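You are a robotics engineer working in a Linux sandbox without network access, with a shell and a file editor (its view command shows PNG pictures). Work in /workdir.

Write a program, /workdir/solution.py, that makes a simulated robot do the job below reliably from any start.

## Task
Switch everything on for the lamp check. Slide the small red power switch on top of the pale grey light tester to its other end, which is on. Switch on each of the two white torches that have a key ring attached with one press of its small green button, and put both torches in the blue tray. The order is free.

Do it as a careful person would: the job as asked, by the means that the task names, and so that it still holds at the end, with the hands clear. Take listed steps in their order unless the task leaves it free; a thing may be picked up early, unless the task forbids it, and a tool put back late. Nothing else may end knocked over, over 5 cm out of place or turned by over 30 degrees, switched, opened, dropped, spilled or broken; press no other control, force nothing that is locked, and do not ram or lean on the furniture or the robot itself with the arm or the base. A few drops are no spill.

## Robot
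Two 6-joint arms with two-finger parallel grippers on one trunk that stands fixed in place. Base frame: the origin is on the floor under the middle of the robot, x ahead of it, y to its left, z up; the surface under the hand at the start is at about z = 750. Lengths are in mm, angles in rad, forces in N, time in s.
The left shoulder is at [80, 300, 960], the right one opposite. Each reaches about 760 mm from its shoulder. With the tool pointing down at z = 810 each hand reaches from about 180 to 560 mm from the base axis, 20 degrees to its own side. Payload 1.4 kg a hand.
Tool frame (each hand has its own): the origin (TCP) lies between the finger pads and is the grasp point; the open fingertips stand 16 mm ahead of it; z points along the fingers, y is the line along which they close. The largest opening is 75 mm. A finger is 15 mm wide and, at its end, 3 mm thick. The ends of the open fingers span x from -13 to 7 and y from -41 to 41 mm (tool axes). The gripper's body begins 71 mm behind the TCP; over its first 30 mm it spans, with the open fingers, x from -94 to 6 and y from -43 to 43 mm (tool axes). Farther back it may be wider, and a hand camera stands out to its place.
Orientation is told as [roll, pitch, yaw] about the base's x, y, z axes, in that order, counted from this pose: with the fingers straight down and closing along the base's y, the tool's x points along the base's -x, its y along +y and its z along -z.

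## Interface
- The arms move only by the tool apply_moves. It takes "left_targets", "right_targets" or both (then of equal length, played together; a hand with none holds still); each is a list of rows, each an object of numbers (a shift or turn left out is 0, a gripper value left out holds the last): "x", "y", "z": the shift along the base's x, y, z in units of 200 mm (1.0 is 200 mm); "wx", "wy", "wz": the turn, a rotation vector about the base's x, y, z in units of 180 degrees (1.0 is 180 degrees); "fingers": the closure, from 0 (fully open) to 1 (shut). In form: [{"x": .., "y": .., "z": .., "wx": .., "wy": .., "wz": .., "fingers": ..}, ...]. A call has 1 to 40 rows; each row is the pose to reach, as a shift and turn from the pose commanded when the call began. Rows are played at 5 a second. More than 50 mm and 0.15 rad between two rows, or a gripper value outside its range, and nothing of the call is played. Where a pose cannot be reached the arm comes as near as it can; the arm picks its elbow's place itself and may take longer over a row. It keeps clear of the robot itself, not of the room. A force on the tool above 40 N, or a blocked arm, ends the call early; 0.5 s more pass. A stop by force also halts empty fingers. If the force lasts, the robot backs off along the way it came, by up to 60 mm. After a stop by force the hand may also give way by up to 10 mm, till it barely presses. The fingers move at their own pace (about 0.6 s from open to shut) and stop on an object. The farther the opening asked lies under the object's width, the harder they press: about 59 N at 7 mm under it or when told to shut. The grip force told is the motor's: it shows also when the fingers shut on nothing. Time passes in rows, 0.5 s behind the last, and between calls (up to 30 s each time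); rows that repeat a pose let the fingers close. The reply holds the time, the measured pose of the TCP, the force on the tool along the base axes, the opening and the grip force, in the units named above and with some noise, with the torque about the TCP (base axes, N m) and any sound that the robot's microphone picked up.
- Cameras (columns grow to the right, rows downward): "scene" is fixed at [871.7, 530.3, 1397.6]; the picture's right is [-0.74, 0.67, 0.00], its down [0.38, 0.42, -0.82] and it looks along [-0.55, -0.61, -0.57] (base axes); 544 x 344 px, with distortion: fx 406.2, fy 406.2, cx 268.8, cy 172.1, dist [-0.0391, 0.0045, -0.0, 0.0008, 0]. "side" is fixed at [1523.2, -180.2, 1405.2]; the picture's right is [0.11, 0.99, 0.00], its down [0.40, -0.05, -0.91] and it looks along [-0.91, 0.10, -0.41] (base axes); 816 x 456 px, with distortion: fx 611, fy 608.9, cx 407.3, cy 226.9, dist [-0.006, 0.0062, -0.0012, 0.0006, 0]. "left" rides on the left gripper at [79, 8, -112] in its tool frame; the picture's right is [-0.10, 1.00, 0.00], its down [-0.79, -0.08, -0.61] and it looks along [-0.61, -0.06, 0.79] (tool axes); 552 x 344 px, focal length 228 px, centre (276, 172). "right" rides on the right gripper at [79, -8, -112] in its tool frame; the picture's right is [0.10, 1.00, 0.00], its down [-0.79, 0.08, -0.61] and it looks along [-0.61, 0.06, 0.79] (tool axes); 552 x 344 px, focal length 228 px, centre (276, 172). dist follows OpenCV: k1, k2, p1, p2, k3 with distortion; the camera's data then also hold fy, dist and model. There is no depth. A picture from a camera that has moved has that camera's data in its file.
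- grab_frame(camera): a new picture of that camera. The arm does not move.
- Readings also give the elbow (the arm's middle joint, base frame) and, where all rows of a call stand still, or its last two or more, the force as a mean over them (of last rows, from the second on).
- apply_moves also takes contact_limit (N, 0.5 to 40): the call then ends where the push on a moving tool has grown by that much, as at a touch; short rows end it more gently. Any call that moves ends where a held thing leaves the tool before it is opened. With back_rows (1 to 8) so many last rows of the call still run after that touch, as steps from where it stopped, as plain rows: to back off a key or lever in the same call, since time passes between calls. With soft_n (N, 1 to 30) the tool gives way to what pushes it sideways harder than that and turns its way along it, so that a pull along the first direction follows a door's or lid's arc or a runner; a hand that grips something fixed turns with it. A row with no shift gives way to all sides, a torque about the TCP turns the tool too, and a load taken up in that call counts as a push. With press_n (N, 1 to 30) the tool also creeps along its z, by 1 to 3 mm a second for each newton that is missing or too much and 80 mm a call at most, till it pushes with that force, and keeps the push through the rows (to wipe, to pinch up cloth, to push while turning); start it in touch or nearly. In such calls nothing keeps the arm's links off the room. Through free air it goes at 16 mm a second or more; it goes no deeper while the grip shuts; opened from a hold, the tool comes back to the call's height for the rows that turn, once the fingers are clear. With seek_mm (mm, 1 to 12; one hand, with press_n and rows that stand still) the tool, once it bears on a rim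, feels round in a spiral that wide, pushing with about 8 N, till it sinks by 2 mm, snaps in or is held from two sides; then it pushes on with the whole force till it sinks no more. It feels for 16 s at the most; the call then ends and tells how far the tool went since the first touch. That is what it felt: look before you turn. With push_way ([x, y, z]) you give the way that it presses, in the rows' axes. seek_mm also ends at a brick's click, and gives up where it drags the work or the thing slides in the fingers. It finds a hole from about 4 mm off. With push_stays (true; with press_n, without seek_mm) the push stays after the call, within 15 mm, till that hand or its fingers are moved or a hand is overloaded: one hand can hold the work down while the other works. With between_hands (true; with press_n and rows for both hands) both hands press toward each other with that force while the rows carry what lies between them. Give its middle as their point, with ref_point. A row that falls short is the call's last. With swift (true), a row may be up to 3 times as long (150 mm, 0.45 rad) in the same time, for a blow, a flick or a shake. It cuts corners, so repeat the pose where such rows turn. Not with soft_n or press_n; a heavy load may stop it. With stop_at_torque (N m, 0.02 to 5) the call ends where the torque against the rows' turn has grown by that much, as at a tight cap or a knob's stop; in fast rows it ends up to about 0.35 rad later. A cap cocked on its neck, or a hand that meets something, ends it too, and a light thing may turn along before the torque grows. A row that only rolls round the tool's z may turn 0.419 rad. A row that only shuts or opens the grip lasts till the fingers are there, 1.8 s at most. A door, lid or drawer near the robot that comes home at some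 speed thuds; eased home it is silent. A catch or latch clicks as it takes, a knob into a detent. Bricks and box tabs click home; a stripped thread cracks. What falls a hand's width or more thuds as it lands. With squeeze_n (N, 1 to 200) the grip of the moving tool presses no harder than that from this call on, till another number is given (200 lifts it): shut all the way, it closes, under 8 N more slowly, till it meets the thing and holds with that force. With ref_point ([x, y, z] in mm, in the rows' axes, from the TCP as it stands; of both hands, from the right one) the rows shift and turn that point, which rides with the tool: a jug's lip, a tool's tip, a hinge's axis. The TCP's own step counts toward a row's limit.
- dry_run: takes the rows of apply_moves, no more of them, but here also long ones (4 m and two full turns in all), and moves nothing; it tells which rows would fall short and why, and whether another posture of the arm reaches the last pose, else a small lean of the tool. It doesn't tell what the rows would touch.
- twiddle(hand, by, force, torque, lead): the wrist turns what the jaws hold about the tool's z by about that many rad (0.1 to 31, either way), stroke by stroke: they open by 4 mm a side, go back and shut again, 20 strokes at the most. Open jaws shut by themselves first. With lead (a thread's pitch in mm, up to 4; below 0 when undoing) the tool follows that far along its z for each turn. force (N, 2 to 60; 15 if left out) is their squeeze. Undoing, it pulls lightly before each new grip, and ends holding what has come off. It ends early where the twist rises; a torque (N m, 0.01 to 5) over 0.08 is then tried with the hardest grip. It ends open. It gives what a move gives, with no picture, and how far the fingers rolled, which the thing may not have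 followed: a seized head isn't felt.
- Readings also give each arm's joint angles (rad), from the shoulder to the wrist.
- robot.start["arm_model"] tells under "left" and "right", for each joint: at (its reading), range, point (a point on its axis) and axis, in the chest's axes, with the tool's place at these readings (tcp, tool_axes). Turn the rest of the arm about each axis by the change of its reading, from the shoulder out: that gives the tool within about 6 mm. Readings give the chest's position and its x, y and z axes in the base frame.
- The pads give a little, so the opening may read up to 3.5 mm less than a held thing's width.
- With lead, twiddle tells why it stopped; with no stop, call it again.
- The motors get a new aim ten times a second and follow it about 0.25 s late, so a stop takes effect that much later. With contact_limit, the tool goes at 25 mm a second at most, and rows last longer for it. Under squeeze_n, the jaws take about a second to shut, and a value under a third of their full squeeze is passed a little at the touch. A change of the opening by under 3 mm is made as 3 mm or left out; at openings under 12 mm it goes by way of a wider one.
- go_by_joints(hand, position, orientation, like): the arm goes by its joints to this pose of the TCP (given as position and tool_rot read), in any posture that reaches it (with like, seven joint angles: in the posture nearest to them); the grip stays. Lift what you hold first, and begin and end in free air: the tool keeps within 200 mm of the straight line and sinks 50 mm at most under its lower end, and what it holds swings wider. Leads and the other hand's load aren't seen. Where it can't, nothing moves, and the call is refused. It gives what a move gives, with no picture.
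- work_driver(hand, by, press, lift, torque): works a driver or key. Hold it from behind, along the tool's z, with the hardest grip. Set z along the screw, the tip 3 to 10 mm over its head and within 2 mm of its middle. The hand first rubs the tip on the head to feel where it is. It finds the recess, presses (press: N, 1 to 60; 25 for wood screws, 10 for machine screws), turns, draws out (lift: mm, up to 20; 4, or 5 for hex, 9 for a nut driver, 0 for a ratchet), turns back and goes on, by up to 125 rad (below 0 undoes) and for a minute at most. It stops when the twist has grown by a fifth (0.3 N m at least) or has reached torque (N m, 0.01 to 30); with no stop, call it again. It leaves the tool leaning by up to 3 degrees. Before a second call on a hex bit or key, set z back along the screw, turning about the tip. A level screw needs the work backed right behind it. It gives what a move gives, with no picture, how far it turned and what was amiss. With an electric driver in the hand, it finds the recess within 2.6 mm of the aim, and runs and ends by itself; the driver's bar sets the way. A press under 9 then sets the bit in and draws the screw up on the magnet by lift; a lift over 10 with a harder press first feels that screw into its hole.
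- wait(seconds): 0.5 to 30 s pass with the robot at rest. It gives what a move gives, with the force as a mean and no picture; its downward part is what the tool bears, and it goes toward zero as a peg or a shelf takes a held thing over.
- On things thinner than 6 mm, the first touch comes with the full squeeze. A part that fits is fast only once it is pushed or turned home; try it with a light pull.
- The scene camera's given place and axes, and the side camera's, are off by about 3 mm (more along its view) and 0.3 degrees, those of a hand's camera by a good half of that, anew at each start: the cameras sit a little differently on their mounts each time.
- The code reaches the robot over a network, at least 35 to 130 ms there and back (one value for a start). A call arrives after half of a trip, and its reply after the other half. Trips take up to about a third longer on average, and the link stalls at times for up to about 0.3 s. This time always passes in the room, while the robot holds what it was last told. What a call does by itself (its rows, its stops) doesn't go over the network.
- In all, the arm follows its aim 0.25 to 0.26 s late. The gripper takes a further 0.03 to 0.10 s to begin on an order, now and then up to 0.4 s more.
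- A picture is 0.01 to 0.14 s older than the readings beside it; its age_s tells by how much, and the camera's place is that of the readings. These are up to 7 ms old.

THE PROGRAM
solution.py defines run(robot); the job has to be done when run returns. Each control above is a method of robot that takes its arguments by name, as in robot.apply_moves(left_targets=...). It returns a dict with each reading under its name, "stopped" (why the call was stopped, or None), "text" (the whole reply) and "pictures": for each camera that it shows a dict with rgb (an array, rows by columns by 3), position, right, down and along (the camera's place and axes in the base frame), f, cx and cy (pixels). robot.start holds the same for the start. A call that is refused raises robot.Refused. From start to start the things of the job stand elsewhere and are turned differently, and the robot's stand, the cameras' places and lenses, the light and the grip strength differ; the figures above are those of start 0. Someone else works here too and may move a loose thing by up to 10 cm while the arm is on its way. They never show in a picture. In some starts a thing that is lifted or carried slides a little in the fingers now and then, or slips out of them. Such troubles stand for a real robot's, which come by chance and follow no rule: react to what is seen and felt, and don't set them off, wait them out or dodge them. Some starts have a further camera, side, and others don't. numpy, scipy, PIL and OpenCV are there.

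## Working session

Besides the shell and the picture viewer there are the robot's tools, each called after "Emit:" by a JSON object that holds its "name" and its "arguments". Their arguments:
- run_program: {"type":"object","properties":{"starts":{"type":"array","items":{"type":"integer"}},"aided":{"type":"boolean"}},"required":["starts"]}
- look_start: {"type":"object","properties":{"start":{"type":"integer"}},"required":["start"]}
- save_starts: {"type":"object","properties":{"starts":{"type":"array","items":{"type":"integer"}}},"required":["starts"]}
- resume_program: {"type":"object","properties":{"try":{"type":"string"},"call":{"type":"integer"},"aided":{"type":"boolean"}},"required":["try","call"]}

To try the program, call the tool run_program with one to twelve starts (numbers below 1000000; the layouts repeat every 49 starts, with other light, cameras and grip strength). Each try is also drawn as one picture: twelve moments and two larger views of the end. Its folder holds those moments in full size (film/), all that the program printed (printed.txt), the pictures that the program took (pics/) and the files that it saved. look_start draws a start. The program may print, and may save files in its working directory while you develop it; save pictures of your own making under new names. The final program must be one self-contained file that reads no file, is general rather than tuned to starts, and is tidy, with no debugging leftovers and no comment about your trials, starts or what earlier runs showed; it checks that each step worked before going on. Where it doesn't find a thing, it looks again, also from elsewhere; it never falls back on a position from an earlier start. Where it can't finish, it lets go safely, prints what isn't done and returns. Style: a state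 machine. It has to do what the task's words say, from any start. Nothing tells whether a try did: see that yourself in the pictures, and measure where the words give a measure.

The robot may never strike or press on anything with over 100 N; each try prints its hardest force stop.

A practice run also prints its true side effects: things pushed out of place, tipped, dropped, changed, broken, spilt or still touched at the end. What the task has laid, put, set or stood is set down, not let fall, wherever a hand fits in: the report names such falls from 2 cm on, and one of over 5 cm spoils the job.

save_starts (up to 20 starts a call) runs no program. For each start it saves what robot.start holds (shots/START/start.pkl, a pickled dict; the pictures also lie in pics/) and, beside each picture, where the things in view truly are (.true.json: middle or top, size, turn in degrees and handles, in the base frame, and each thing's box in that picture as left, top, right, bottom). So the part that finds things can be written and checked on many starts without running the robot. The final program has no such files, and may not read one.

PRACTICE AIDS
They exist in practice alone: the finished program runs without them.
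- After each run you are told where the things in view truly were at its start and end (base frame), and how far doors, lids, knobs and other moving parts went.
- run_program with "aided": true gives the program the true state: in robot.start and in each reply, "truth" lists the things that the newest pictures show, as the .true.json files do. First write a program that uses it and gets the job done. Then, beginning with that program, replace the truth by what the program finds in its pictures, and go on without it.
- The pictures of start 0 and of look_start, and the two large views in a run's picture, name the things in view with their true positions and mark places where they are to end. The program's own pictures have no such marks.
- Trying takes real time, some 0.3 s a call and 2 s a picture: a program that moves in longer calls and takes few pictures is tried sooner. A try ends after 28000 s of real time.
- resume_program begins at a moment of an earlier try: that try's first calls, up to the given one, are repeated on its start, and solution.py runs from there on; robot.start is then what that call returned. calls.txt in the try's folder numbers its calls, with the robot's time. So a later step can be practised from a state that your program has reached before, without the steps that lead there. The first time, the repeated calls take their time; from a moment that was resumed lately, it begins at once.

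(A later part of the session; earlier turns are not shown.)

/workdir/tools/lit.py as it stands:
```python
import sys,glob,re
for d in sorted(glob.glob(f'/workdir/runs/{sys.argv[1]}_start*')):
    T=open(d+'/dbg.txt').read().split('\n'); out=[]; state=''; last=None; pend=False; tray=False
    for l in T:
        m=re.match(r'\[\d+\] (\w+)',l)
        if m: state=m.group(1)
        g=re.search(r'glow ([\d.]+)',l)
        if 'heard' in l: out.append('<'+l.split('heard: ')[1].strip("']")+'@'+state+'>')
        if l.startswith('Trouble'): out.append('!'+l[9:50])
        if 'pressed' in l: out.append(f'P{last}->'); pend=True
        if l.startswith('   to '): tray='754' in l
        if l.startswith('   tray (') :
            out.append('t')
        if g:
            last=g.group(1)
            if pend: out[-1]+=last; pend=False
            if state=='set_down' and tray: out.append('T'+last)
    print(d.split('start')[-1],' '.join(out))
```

Emit:
{"name": "run_program", "arguments": {"starts": [285,286,287,288,290,291,292,240]}}

```text
start 285: the program ran to its end; ended at 374 s after 261 calls; force stops 0; side effects: none; picture: runs/046_start285/film.png
truly, at the start (base frame, mm): tester power slider middle [597.0, 271.0, 817.0], slid to 0.0 (shut 0.0, open 10.0); torch middle [533.0, 16.0, 762.0], turned -171.0 degrees; blue parts tray middle [504.0, -221.0, 770.0], turned -13.0 degrees; torch middle [626.0, 146.0, 762.0], turned 75.0 degrees; light tester middle [540.0, 300.0, 781.0], turned -90.0 degrees; microfibre cloth middle [448.0, -613.0, 753.0], its own corners [[556.0, -715.0, 753.0], [551.0, -511.0, 753.0], [345.0, -515.0, 753.0], [350.0, -719.0, 754.0]], 100% lying open; mating upper half middle [720.0, 188.0, 757.0], turned 41.0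 degrees; index card middle [660.0, -520.0, 751.0], turned 90.0 degrees; lower shell middle [735.0, 149.0, 757.0], turned 71.0 degrees; press ram middle [740.0, 520.0, 910.0], slid to -0.0 (shut 0.0, open 52.0); light module middle [734.0, 89.0, 757.0], turned -131.0 degrees; hair tie middle [817.0, -312.0, 811.0], turned 90.0 degrees; tuck box lid middle [820.0, -320.0, 804.0], turned to -0.0 degrees (shut 0.0, open 150.0); mating upper half middle [780.0, 143.0, 757.0], turned -166.0 degrees; tuck box middle [817.0, -320.0, 777.0], turned 90.0 degrees; mating upper half middle [799.0, 185.0, 755.0], turned 161.0 degrees
truly, at the end (base frame, mm): tester power slider middle [607.0, 271.0, 817.0], slid to 10.0 (shut 0.0, open 10.0); torch middle [515.0, -186.0, 766.0], turned 122.0 degrees; blue parts tray middle [504.0, -221.0, 770.0], turned -13.0 degrees; torch middle [495.0, -257.0, 766.0], turned -44.0 degrees; light tester middle [540.0, 300.0, 781.0], turned -90.0 degrees; microfibre cloth middle [448.0, -613.0, 753.0], its own corners [[556.0, -715.0, 753.0], [551.0, -511.0, 753.0], [345.0, -515.0, 753.0], [350.0, -719.0, 754.0]], 100% lying open; mating upper half middle [720.0, 188.0, 757.0], turned 41.0 degrees; index card middle [660.0, -520.0, 751.0], turned 90.0 degrees; lower shell middle [735.0, 149.0, 757.0], turned 71.0 degrees; light module middle [734.0, 89.0, 757.0], turned -131.0 degrees; hair tie middle [817.0, -312.0, 811.0], turned 90.0 degrees; tuck box lid middle [820.0, -320.0, 804.0], turned to -0.0 degrees (shut 0.0, open 150.0); mating upper half middle [780.0, 143.0, 757.0], turned -166.0 degrees; tuck box middle [817.0, -320.0, 777.0], turned 90.0 degrees; mating upper half middle [799.0, 185.0, 755.0], turned 161.0 degrees; light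 module middle [731.0, 30.0, 755.0], turned -96.0 degrees
truly, parts that move: tester power slider slides from 0 (shut) to 10 (open) mm: 0 at the start, 0 to 10 on the way, 10 at the end; press ram slides from 0 (shut) to 52 (open) mm: -0 at the start, -0 to -0 on the way, -0 at the end; tuck box lid turns from 0 (shut) to 150 (open) degrees: -0 at the start, -0 to -0 on the way, -0 at the end; torch button slides from 0 (shut) to 1 (open) mm: -0 at the start, -0 to -0 on the way, -0 at the end
Done.

start 286: the program ran to its end; ended at 332 s after 214 calls; force stops 0; side effects: none; picture: runs/046_start286/film.png
truly, at the start (base frame, mm): tester power slider middle [547.0, 171.0, 817.0], slid to 0.0 (shut 0.0, open 10.0); torch middle [393.0, 26.0, 762.0], turned 11.0 degrees; blue parts tray middle [438.0, -339.0, 770.0], turned -137.0 degrees; torch middle [535.0, 98.0, 762.0], turned 38.0 degrees; light tester middle [490.0, 200.0, 781.0], turned -90.0 degrees; press lever middle [639.0, 462.0, 1002.0], turned to -0.0 degrees (shut 0.0, open 100.0); press ram middle [690.0, 420.0, 910.0], slid to -0.0 (shut 0.0, open 52.0); mating upper half middle [670.0, 88.0, 757.0], turned 41.0 degrees; screw jar middle [560.0, 610.0, 780.0], turned 90.0 degrees; torch middle [640.0, 570.0, 762.0], turned 159.0 degrees; light module middle [681.0, -70.0, 755.0], turned -96.0 degrees; hair tie middle [767.0, -412.0, 811.0], turned 90.0 degrees; steel parts dish middle [400.0, 670.0, 767.0], turned 90.0 degrees; light module middle [720.0, -109.0, 755.0], turned -80.0 degrees; lower shell middle [685.0, 49.0, 757.0], turned 71.0 degrees; tuck box lid middle [770.0, -420.0, 804.0], turned to -0.0 degrees (shut 0.0, open 150.0)
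truly, at the end (base frame, mm): tester power slider middle [557.0, 171.0, 817.0], slid to 10.0 (shut 0.0, open 10.0); torch middle [413.0, -314.0, 766.0], turned 46.0 degrees; blue parts tray middle [438.0, -339.0, 770.0], turned -137.0 degrees; torch middle [461.0, -365.0, 766.0], turned -137.0 degrees; light tester middle [490.0, 200.0, 781.0], turned -90.0 degrees; press lever middle [639.0, 462.0, 1002.0], turned to -0.0 degrees (shut 0.0, open 100.0); press ram middle [690.0, 420.0, 910.0], slid to -0.0 (shut 0.0, open 52.0); screw jar middle [560.0, 610.0, 780.0], turned 90.0 degrees; mating upper half middle [670.0, 88.0, 757.0], turned 41.0 degrees; torch middle [640.0, 570.0, 762.0], turned 159.0 degrees; steel parts dish middle [400.0, 670.0, 767.0], turned 90.0 degrees; hair tie middle [767.0, -412.0, 811.0], turned 90.0 degrees; light module middle [681.0, -70.0, 755.0], turned -96.0 degrees; lower shell middle [685.0, 49.0, 757.0], turned 71.0 degrees; light module middle [720.0, -109.0, 755.0], turned -80.0 degrees; tuck box lid middle [770.0, -420.0, 804.0], turned to -0.0 degrees (shut 0.0, open 150.0)
truly, parts that move: tester power slider slides from 0 (shut) to 10 (open) mm: 0 at the start, 0 to 10 on the way, 10 at the end; press lever turns from 0 (shut) to 100 (open) degrees: -0 at the start, -0 to -0 on the way, -0 at the end; press ram slides from 0 (shut) to 52 (open) mm: -0 at the start, -0 to -0 on the way, -0 at the end; tuck box lid turns from 0 (shut) to 150 (open) degrees: -0 at the start, -0 to -0 on the way, -0 at the end; torch button slides from 0 (shut) to 1 (open) mm: -0 at the start, -0 to -0 on the way, -0 at the end
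Done.

start 287: the program ran to its end; ended at 313 s after 219 calls; force stops 0; side effects: none; picture: runs/046_start287/film.png
truly, at the start (base frame, mm): tester power slider middle [547.0, 171.0, 817.0], slid to 0.0 (shut 0.0, open 10.0); torch middle [469.0, -71.0, 762.0], turned -43.0 degrees; blue parts tray middle [409.0, -309.0, 770.0], turned 124.0 degrees; torch middle [562.0, 61.0, 762.0], turned -129.0 degrees; light tester middle [490.0, 200.0, 781.0], turned -90.0 degrees; press lever middle [639.0, 462.0, 1002.0], turned to -0.0 degrees (shut 0.0, open 100.0); press ram middle [690.0, 420.0, 910.0], slid to -0.0 (shut 0.0, open 52.0); screw jar middle [560.0, 610.0, 780.0], turned 90.0 degrees; mating upper half middle [670.0, 88.0, 757.0], turned 41.0 degrees; torch middle [640.0, 570.0, 762.0], turned 159.0 degrees; light module middle [681.0, -70.0, 755.0], turned -96.0 degrees; hair tie middle [767.0, -412.0, 811.0], turned 90.0 degrees; steel parts dish middle [400.0, 670.0, 767.0], turned 90.0 degrees; light module middle [720.0, -109.0, 755.0], turned -80.0 degrees; tuck box lid middle [770.0, -420.0, 804.0], turned to -0.0 degrees (shut 0.0, open 150.0); tuck box middle [767.0, -420.0, 777.0], turned 90.0 degrees
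truly, at the end (base frame, mm): tester power slider middle [557.0, 171.0, 817.0], slid to 9.9 (shut 0.0, open 10.0); torch middle [439.0, -295.0, 766.0], turned -26.0 degrees; blue parts tray middle [409.0, -311.0, 770.0], turned 124.0 degrees; torch middle [378.0, -333.0, 766.0], turned -161.0 degrees; light tester middle [490.0, 200.0, 781.0], turned -90.0 degrees; press lever middle [639.0, 462.0, 1002.0], turned to -0.0 degrees (shut 0.0, open 100.0); press ram middle [690.0, 420.0, 910.0], slid to -0.0 (shut 0.0, open 52.0); screw jar middle [560.0, 610.0, 780.0], turned 90.0 degrees; mating upper half middle [670.0, 88.0, 757.0], turned 41.0 degrees; torch middle [640.0, 570.0, 762.0], turned 159.0 degrees; steel parts dish middle [400.0, 670.0, 767.0], turned 90.0 degrees; hair tie middle [767.0, -412.0, 811.0], turned 90.0 degrees; light module middle [681.0, -70.0, 755.0], turned -96.0 degrees; light module middle [720.0, -109.0, 755.0], turned -80.0 degrees; tuck box lid middle [770.0, -420.0, 804.0], turned to -0.0 degrees (shut 0.0, open 150.0); lower shell middle [685.0, 49.0, 757.0], turned 71.0 degrees
truly, parts that move: tester power slider slides from 0 (shut) to 10 (open) mm: 0 at the start, 0 to 10 on the way, 9.9 at the end; press lever turns from 0 (shut) to 100 (open) degrees: -0 at the start, -0 to -0 on the way, -0 at the end; press ram slides from 0 (shut) to 52 (open) mm: -0 at the start, -0 to -0 on the way, -0 at the end; tuck box lid turns from 0 (shut) to 150 (open) degrees: -0 at the start, -0 to -0 on the way, -0 at the end; torch button slides from 0 (shut) to 1 (open) mm: -0 at the start, -0 to 0.8 on the way, -0 at the end
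Done.

start 288: the program ran to its end; ended at 353 s after 245 calls; force stops 0; side effects: none; picture: runs/046_start288/film.png
truly, at the start (base frame, mm): tester power slider middle [547.0, 271.0, 817.0], slid to 0.0 (shut 0.0, open 10.0); torch middle [451.0, 142.0, 762.0], turned -47.0 degrees; blue parts tray middle [402.0, -210.0, 770.0], turned -120.0 degrees; torch middle [512.0, 235.0, 762.0], turned 7.0 degrees; light tester middle [490.0, 300.0, 781.0], turned -90.0 degrees; mating upper half middle [670.0, 188.0, 757.0], turned 41.0 degrees; index card middle [610.0, -520.0, 751.0], turned 90.0 degrees; microfibre cloth middle [398.0, -613.0, 753.0], its own corners [[506.0, -715.0, 753.0], [501.0, -511.0, 753.0], [295.0, -515.0, 753.0], [300.0, -719.0, 754.0]], 100% lying open; lower shell middle [685.0, 149.0, 757.0], turned 71.0 degrees; press ram middle [690.0, 520.0, 910.0], slid to -0.0 (shut 0.0, open 52.0); press lever middle [639.0, 562.0, 1002.0], turned to -0.0 degrees (shut 0.0, open 100.0); hair tie middle [767.0, -312.0, 811.0], turned 90.0 degrees; light module middle [684.0, 89.0, 757.0], turned -131.0 degrees; tuck box lid middle [770.0, -320.0, 804.0], turned to -0.0 degrees (shut 0.0, open 150.0); tuck box middle [767.0, -320.0, 777.0], turned 90.0 degrees; mating upper half middle [730.0, 143.0, 757.0], turned -166.0 degrees
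truly, at the end (base frame, mm): tester power slider middle [557.0, 271.0, 817.0], slid to 10.0 (shut 0.0, open 10.0); torch middle [370.0, -192.0, 767.0], turned 57.0 degrees; blue parts tray middle [401.0, -210.0, 770.0], turned -120.0 degrees; torch middle [433.0, -226.0, 766.0], turned -31.0 degrees; light tester middle [490.0, 300.0, 781.0], turned -90.0 degrees; mating upper half middle [670.0, 188.0, 757.0], turned 41.0 degrees; index card middle [610.0, -520.0, 751.0], turned 90.0 degrees; microfibre cloth middle [398.0, -613.0, 753.0], its own corners [[506.0, -715.0, 753.0], [501.0, -511.0, 753.0], [295.0, -515.0, 753.0], [300.0, -719.0, 754.0]], 100% lying open; lower shell middle [685.0, 149.0, 757.0], turned 71.0 degrees; press ram middle [690.0, 520.0, 910.0], slid to -0.0 (shut 0.0, open 52.0); press lever middle [639.0, 562.0, 1002.0], turned to -0.0 degrees (shut 0.0, open 100.0); hair tie middle [767.0, -312.0, 811.0], turned 90.0 degrees; light module middle [684.0, 89.0, 757.0], turned -131.0 degrees; tuck box lid middle [770.0, -320.0, 804.0], turned to -0.0 degrees (shut 0.0, open 150.0); mating upper half middle [730.0, 143.0, 757.0], turned -166.0 degrees; mating upper half middle [749.0, 185.0, 755.0], turned 161.0 degrees
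truly, parts that move: tester power slider slides from 0 (shut) to 10 (open) mm: 0 at the start, 0 to 10 on the way, 10 at the end; press ram slides from 0 (shut) to 52 (open) mm: -0 at the start, -0 to -0 on the way, -0 at the end; press lever turns from 0 (shut) to 100 (open) degrees: -0 at the start, -0 to -0 on the way, -0 at the end; tuck box lid turns from 0 (shut) to 150 (open) degrees: -0 at the start, -0 to -0 on the way, -0 at the end; torch button slides from 0 (shut) to 1 (open) mm: -0 at the start, -0 to -0 on the way, -0 at the end; screwdriver direction slider slides from 0 (shut) to 7 (open) mm: 0 at the start, 0 to 0 on the way, 0 at the end
Done.

start 290: the program ran to its end; ended at 320 s after 214 calls; force stops 0; side effects: none; picture: runs/046_start290/film.png
truly, at the start (base frame, mm): tester power slider middle [547.0, 221.0, 817.0], slid to 0.0 (shut 0.0, open 10.0); torch middle [440.0, -46.0, 762.0], turned 49.0 degrees; blue parts tray middle [378.0, -227.0, 770.0], turned 22.0 degrees; torch middle [568.0, 16.0, 762.0], turned 20.0 degrees; light tester middle [490.0, 250.0, 781.0], turned -90.0 degrees; press ram middle [690.0, 470.0, 910.0], slid to -0.0 (shut 0.0, open 52.0); press lever middle [639.0, 512.0, 1002.0], turned to -0.0 degrees (shut 0.0, open 100.0); mating upper half middle [670.0, 138.0, 757.0], turned 41.0 degrees; index card middle [610.0, -570.0, 751.0], turned 90.0 degrees; lower shell middle [685.0, 99.0, 757.0], turned 71.0 degrees; hair tie middle [767.0, -362.0, 811.0], turned 90.0 degrees; tuck box lid middle [770.0, -370.0, 804.0], turned to -0.0 degrees (shut 0.0, open 150.0); microfibre cloth middle [398.0, -663.0, 753.0], its own corners [[506.0, -765.0, 753.0], [501.0, -561.0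, 753.0], [295.0, -565.0, 753.0], [300.0, -769.0, 754.0]], 100% lying open; tuck box middle [767.0, -370.0, 777.0], turned 90.0 degrees; light module middle [684.0, 39.0, 757.0], turned -131.0 degrees; screw jar middle [560.0, 660.0, 780.0], turned 90.0 degrees
truly, at the end (base frame, mm): tester power slider middle [557.0, 221.0, 817.0], slid to 10.0 (shut 0.0, open 10.0); torch middle [390.0, -260.0, 766.0], turned -68.0 degrees; blue parts tray middle [378.0, -227.0, 770.0], turned 22.0 degrees; torch middle [388.0, -185.0, 767.0], turned 7.0 degrees; light tester middle [490.0, 250.0, 781.0], turned -90.0 degrees; press ram middle [690.0, 470.0, 910.0], slid to -0.0 (shut 0.0, open 52.0); mating upper half middle [670.0, 138.0, 757.0], turned 41.0 degrees; press lever middle [639.0, 512.0, 1002.0], turned to -0.0 degrees (shut 0.0, open 100.0); lower shell middle [685.0, 99.0, 757.0], turned 71.0 degrees; index card middle [610.0, -570.0, 751.0], turned 90.0 degrees; hair tie middle [767.0, -362.0, 811.0], turned 90.0 degrees; tuck box lid middle [770.0, -370.0, 804.0], turned to -0.0 degrees (shut 0.0, open 150.0); microfibre cloth middle [398.0, -663.0, 753.0], its own corners [[506.0, -765.0, 753.0], [501.0, -561.0, 753.0], [295.0, -565.0, 753.0], [300.0, -769.0, 754.0]], 100% lying open; tuck box middle [767.0, -370.0, 777.0], turned 90.0 degrees; light module middle [684.0, 39.0, 757.0], turned -131.0 degrees; mating upper half middle [749.0, 135.0, 755.0], turned 161.0 degrees
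truly, parts that move: tester power slider slides from 0 (shut) to 10 (open) mm: 0 at the start, 0 to 10 on the way, 10 at the end; press ram slides from 0 (shut) to 52 (open) mm: -0 at the start, -0 to -0 on the way, -0 at the end; press lever turns from 0 (shut) to 100 (open) degrees: -0 at the start, -0 to -0 on the way, -0 at the end; tuck box lid turns from 0 (shut) to 150 (open) degrees: -0 at the start, -0 to -0 on the way, -0 at the end
Done.

start 291: the program ran to its end; ended at 347 s after 232 calls; force stops 0; side effects: none; picture: runs/046_start291/film.png
truly, at the start (base frame, mm): tester power slider middle [547.0, 221.0, 817.0], slid to 0.0 (shut 0.0, open 10.0); torch middle [411.0, 89.0, 762.0], turned -83.0 degrees; blue parts tray middle [498.0, -327.0, 770.0], turned -151.0 degrees; torch middle [578.0, 64.0, 762.0], turned -86.0 degrees; light tester middle [490.0, 250.0, 781.0], turned -90.0 degrees; press ram middle [690.0, 470.0, 910.0], slid to -0.0 (shut 0.0, open 52.0); press lever middle [639.0, 512.0, 1002.0], turned to -0.0 degrees (shut 0.0, open 100.0); mating upper half middle [670.0, 138.0, 757.0], turned 41.0 degrees; index card middle [610.0, -570.0, 751.0], turned 90.0 degrees; lower shell middle [685.0, 99.0, 757.0], turned 71.0 degrees; hair tie middle [767.0, -362.0, 811.0], turned 90.0 degrees; microfibre cloth middle [398.0, -663.0, 753.0], its own corners [[506.0, -765.0, 753.0], [501.0, -561.0, 753.0], [295.0, -565.0, 753.0], [300.0, -769.0, 754.0]], 100% lying open; tuck box lid middle [770.0, -370.0, 804.0], turned to -0.0 degrees (shut 0.0, open 150.0); tuck box middle [767.0, -370.0, 777.0], turned 90.0 degrees; screw jar middle [560.0, 660.0, 780.0], turned 90.0 degrees; light module middle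 [684.0, 39.0, 757.0], turned -131.0 degrees
truly, at the end (base frame, mm): tester power slider middle [557.0, 221.0, 817.0], slid to 10.0 (shut 0.0, open 10.0); torch middle [481.0, -296.0, 766.0], turned 104.0 degrees; blue parts tray middle [498.0, -327.0, 770.0], turned -151.0 degrees; torch middle [498.0, -369.0, 767.0], turned -57.0 degrees; light tester middle [490.0, 250.0, 781.0], turned -90.0 degrees; press ram middle [690.0, 470.0, 910.0], slid to -0.0 (shut 0.0, open 52.0); mating upper half middle [670.0, 138.0, 757.0], turned 41.0 degrees; press lever middle [639.0, 512.0, 1002.0], turned to -0.0 degrees (shut 0.0, open 100.0); index card middle [610.0, -570.0, 751.0], turned 90.0 degrees; lower shell middle [685.0, 99.0, 757.0], turned 71.0 degrees; hair tie middle [767.0, -362.0, 811.0], turned 90.0 degrees; microfibre cloth middle [398.0, -663.0, 753.0], its own corners [[506.0, -765.0, 753.0], [501.0, -561.0, 753.0], [295.0, -565.0, 753.0], [300.0, -769.0, 754.0]], 100% lying open; tuck box lid middle [770.0, -370.0, 804.0], turned to -0.0 degrees (shut 0.0, open 150.0); tuck box middle [767.0, -370.0, 777.0], turned 90.0 degrees; light module middle [684.0, 39.0, 757.0], turned -131.0 degrees; mating upper half middle [749.0, 135.0, 755.0], turned 161.0 degrees
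truly, parts that move: tester power slider slides from 0 (shut) to 10 (open) mm: 0 at the start, 0 to 10 on the way, 10 at the end; press ram slides from 0 (shut) to 52 (open) mm: -0 at the start, -0 to -0 on the way, -0 at the end; press lever turns from 0 (shut) to 100 (open) degrees: -0 at the start, -0 to -0 on the way, -0 at the end; tuck box lid turns from 0 (shut) to 150 (open) degrees: -0 at the start, -0 to -0 on the way, -0 at the end; torch button slides from 0 (shut) to 1 (open) mm: -0 at the start, -0 to -0 on the way, -0 at the end
Done.

start 292: the program ran to its end; ended at 309 s after 215 calls; force stops 0; side effects: none; picture: runs/046_start292/film.png
truly, at the start (base frame, mm): tester power slider middle [547.0, 221.0, 817.0], slid to 0.0 (shut 0.0, open 10.0); torch middle [479.0, 0.0, 762.0], turned -37.0 degrees; blue parts tray middle [431.0, -231.0, 770.0], turned -44.0 degrees; torch middle [544.0, 60.0, 762.0], turned -129.0 degrees; light tester middle [490.0, 250.0, 781.0], turned -90.0 degrees; press ram middle [690.0, 470.0, 910.0], slid to -0.0 (shut 0.0, open 52.0); press lever middle [639.0, 512.0, 1002.0], turned to -0.0 degrees (shut 0.0, open 100.0); mating upper half middle [670.0, 138.0, 757.0], turned 41.0 degrees; index card middle [610.0, -570.0, 751.0], turned 90.0 degrees; hair tie middle [767.0, -362.0, 811.0], turned 90.0 degrees; lower shell middle [685.0, 99.0, 757.0], turned 71.0 degrees; microfibre cloth middle [398.0, -663.0, 753.0], its own corners [[506.0, -765.0, 753.0], [501.0, -561.0, 753.0], [295.0, -565.0, 753.0], [300.0, -769.0, 754.0]], 100% lying open; tuck box lid middle [770.0, -370.0, 804.0], turned to -0.0 degrees (shut 0.0, open 150.0); tuck box middle [767.0, -370.0, 777.0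], turned 90.0 degrees; light module middle [684.0, 39.0, 757.0], turned -131.0 degrees; screw jar middle [560.0, 660.0, 780.0], turned 90.0 degrees
truly, at the end (base frame, mm): tester power slider middle [557.0, 221.0, 817.0], slid to 10.0 (shut 0.0, open 10.0); torch middle [458.0, -205.0, 766.0], turned -36.0 degrees; blue parts tray middle [431.0, -231.0, 770.0], turned -44.0 degrees; torch middle [406.0, -258.0, 767.0], turned -135.0 degrees; light tester middle [490.0, 250.0, 781.0], turned -90.0 degrees; press ram middle [690.0, 470.0, 910.0], slid to -0.0 (shut 0.0, open 52.0); mating upper half middle [670.0, 138.0, 757.0], turned 41.0 degrees; press lever middle [639.0, 512.0, 1002.0], turned to -0.0 degrees (shut 0.0, open 100.0); lower shell middle [685.0, 99.0, 757.0], turned 71.0 degrees; index card middle [610.0, -570.0, 751.0], turned 90.0 degrees; hair tie middle [767.0, -362.0, 811.0], turned 90.0 degrees; tuck box lid middle [770.0, -370.0, 804.0], turned to -0.0 degrees (shut 0.0, open 150.0); microfibre cloth middle [398.0, -663.0, 753.0], its own corners [[506.0, -765.0, 753.0], [501.0, -561.0, 753.0], [295.0, -565.0, 753.0], [300.0, -769.0, 754.0]], 100% lying open; tuck box middle [767.0, -370.0, 777.0], turned 90.0 degrees; light module middle [684.0, 39.0, 757.0], turned -131.0 degrees; screw jar middle [560.0, 660.0, 780.0], turned 90.0 degrees
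truly, parts that move: tester power slider slides from 0 (shut) to 10 (open) mm: 0 at the start, 0 to 10 on the way, 10 at the end; press ram slides from 0 (shut) to 52 (open) mm: -0 at the start, -0 to -0 on the way, -0 at the end; press lever turns from 0 (shut) to 100 (open) degrees: -0 at the start, -0 to -0 on the way, -0 at the end; tuck box lid turns from 0 (shut) to 150 (open) degrees: -0 at the start, -0 to -0 on the way, -0 at the end; torch button slides from 0 (shut) to 1 (open) mm: -0 at the start, -0 to 0.8 on the way, -0 at the end
Done.

start 240: the program ran to its end; ended at 369 s after 239 calls; force stops 0; side effects: none; picture: runs/046_start240/film.png
truly, at the start (base frame, mm): tester power slider middle [195.0, 508.0, 817.0], slid to 0.0 (shut 0.0, open 10.0); torch middle [239.0, 329.0, 762.0], turned -152.0 degrees; blue parts tray middle [378.0, 52.0, 770.0], turned -139.0 degrees; torch middle [384.0, 400.0, 762.0], turned 140.0 degrees; light tester middle [134.0, 488.0, 781.0], turned -45.0 degrees; press ram middle [120.0, 785.0, 910.0], slid to -0.0 (shut 0.0, open 52.0); mating upper half middle [341.0, 536.0, 757.0], turned 86.0 degrees; cordless screwdriver middle [362.0, 726.0, 770.0], turned -102.0 degrees; screw basket middle [361.0, 725.0, 770.0], turned 135.0 degrees; screwdriver run key middle [378.0, 727.0, 787.0], slid to -0.0 (shut 0.0, open 2.0); press lever middle [55.0, 779.0, 1002.0], turned to -0.0 degrees (shut 0.0, open 100.0); mating upper half middle [399.0, 590.0, 755.0], turned -154.0 degrees; lower shell middle [379.0, 519.0, 757.0], turned 116.0 degrees; mating upper half middle [429.0, 610.0, 775.0], turned 164.0 degrees; mating upper half middle [415.0, 547.0, 757.0], turned -121.0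 degrees; lower shell middle [443.0, 633.0, 771.0], turned -160.0 degrees
truly, at the end (base frame, mm): tester power slider middle [202.0, 515.0, 817.0], slid to 10.0 (shut 0.0, open 10.0); torch middle [400.0, 26.0, 766.0], turned -124.0 degrees; blue parts tray middle [378.0, 52.0, 770.0], turned -139.0 degrees; torch middle [355.0, 80.0, 766.0], turned 131.0 degrees; light tester middle [134.0, 488.0, 781.0], turned -45.0 degrees; press ram middle [120.0, 785.0, 910.0], slid to -0.0 (shut 0.0, open 52.0); mating upper half middle [341.0, 536.0, 757.0], turned 86.0 degrees; cordless screwdriver middle [362.0, 726.0, 770.0], turned -102.0 degrees; screw basket middle [361.0, 725.0, 770.0], turned 135.0 degrees; screwdriver run key middle [378.0, 727.0, 787.0], slid to -0.0 (shut 0.0, open 2.0); press lever middle [55.0, 779.0, 1002.0], turned to -0.0 degrees (shut 0.0, open 100.0); mating upper half middle [399.0, 590.0, 755.0], turned -154.0 degrees; lower shell middle [379.0, 519.0, 757.0], turned 116.0 degrees; mating upper half middle [429.0, 610.0, 775.0], turned 164.0 degrees; mating upper half middle [415.0, 547.0, 757.0], turned -121.0 degrees; lower shell middle [443.0, 633.0, 771.0], turned -160.0 degrees
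truly, parts that move: tester power slider slides from 0 (shut) to 10 (open) mm: 0 at the start, 0 to 10 on the way, 10 at the end; press ram slides from 0 (shut) to 52 (open) mm: -0 at the start, -0 to -0 on the way, -0 at the end; screwdriver run key slides from 0 (shut) to 2 (open) mm: -0 at the start, -0 to -0 on the way, -0 at the end; press lever turns from 0 (shut) to 100 (open) degrees: -0 at the start, -0 to -0 on the way, -0 at the end; tuck box lid turns from 0 (shut) to 150 (open) degrees: -0 at the start, -0 to -0 on the way, -0 at the end; torch button slides from 0 (shut) to 1 (open) mm: -0 at the start, -0 to -0 on the way, -0 at the end
Done.
```

```bash
cd /workdir && cat fin.sh mk.sh && ./fin.sh && wc /tmp/final.py && awk 'length>120' /tmp/final.py | wc -l && grep -n "DEV\|dbg\|pickle\|open(" /tmp/final.py; ls; python tools/lit.py 046 2>&1 | tail -30
```

```text
#!/bin/sh
cat /workdir/src/*.py | grep -v '#DEV' > /tmp/final.py
python - <<'P'
import re
t=open('/tmp/final.py').read().rstrip('\n')+'\n'
t=re.sub(r'\n+(# -{60,})',r'\n\n\n\1',t)
t=t.replace('Rotation\n\n\n# ---','Rotation\n\n# ---',1)
open('/tmp/final.py','w').write(t)
P
#!/bin/sh
# dev build: sources with their #DEV lines, plus logging
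cat /workdir/src/*.py /workdir/dev/main.py > /workdir/solution.py && python -c "exec(open('/workdir/solution.py').read())"
 1636  9616 78418 /tmp/final.py
0
dev
fin.sh
mk.sh
old
pics
runs
shots
solution.py
solution_040.py
solution_dev_019.py
src
src_018
src_019
src_031
src_033
src_037
src_043
src_044
src_045
src_final
start0
tools
v
240 <click@press> P1.47->2.66 t T1.28 <click@press> P1.55->2.83 t T1.63
285 <click@press> P1.59->2.93 t T1.11 <click@press> P1.23->2.71 t T2.14
286 <click@press> P1.21->2.77 t T1.74 <click@press> P1.22->3.0 t T1.21
287 <click@press> P1.18->2.71 t T1.8 <click@press> P1.49->2.75 t T2.1
288 <click@press> P1.25->2.74 t T2.02 <click@press> P1.33->2.87 t T1.39
290 <click@press> P1.16->2.84 t T1.83 <click@press> P1.26->2.88 t T2.14
291 P1.4->1.42 <click@press> P1.4->2.76 t T1.03 <click@press> P1.52->3.08 t T1.87
292 <click@press> P1.16->2.83 t T2.38 <click@press> P1.51->2.89 t T1.41
```

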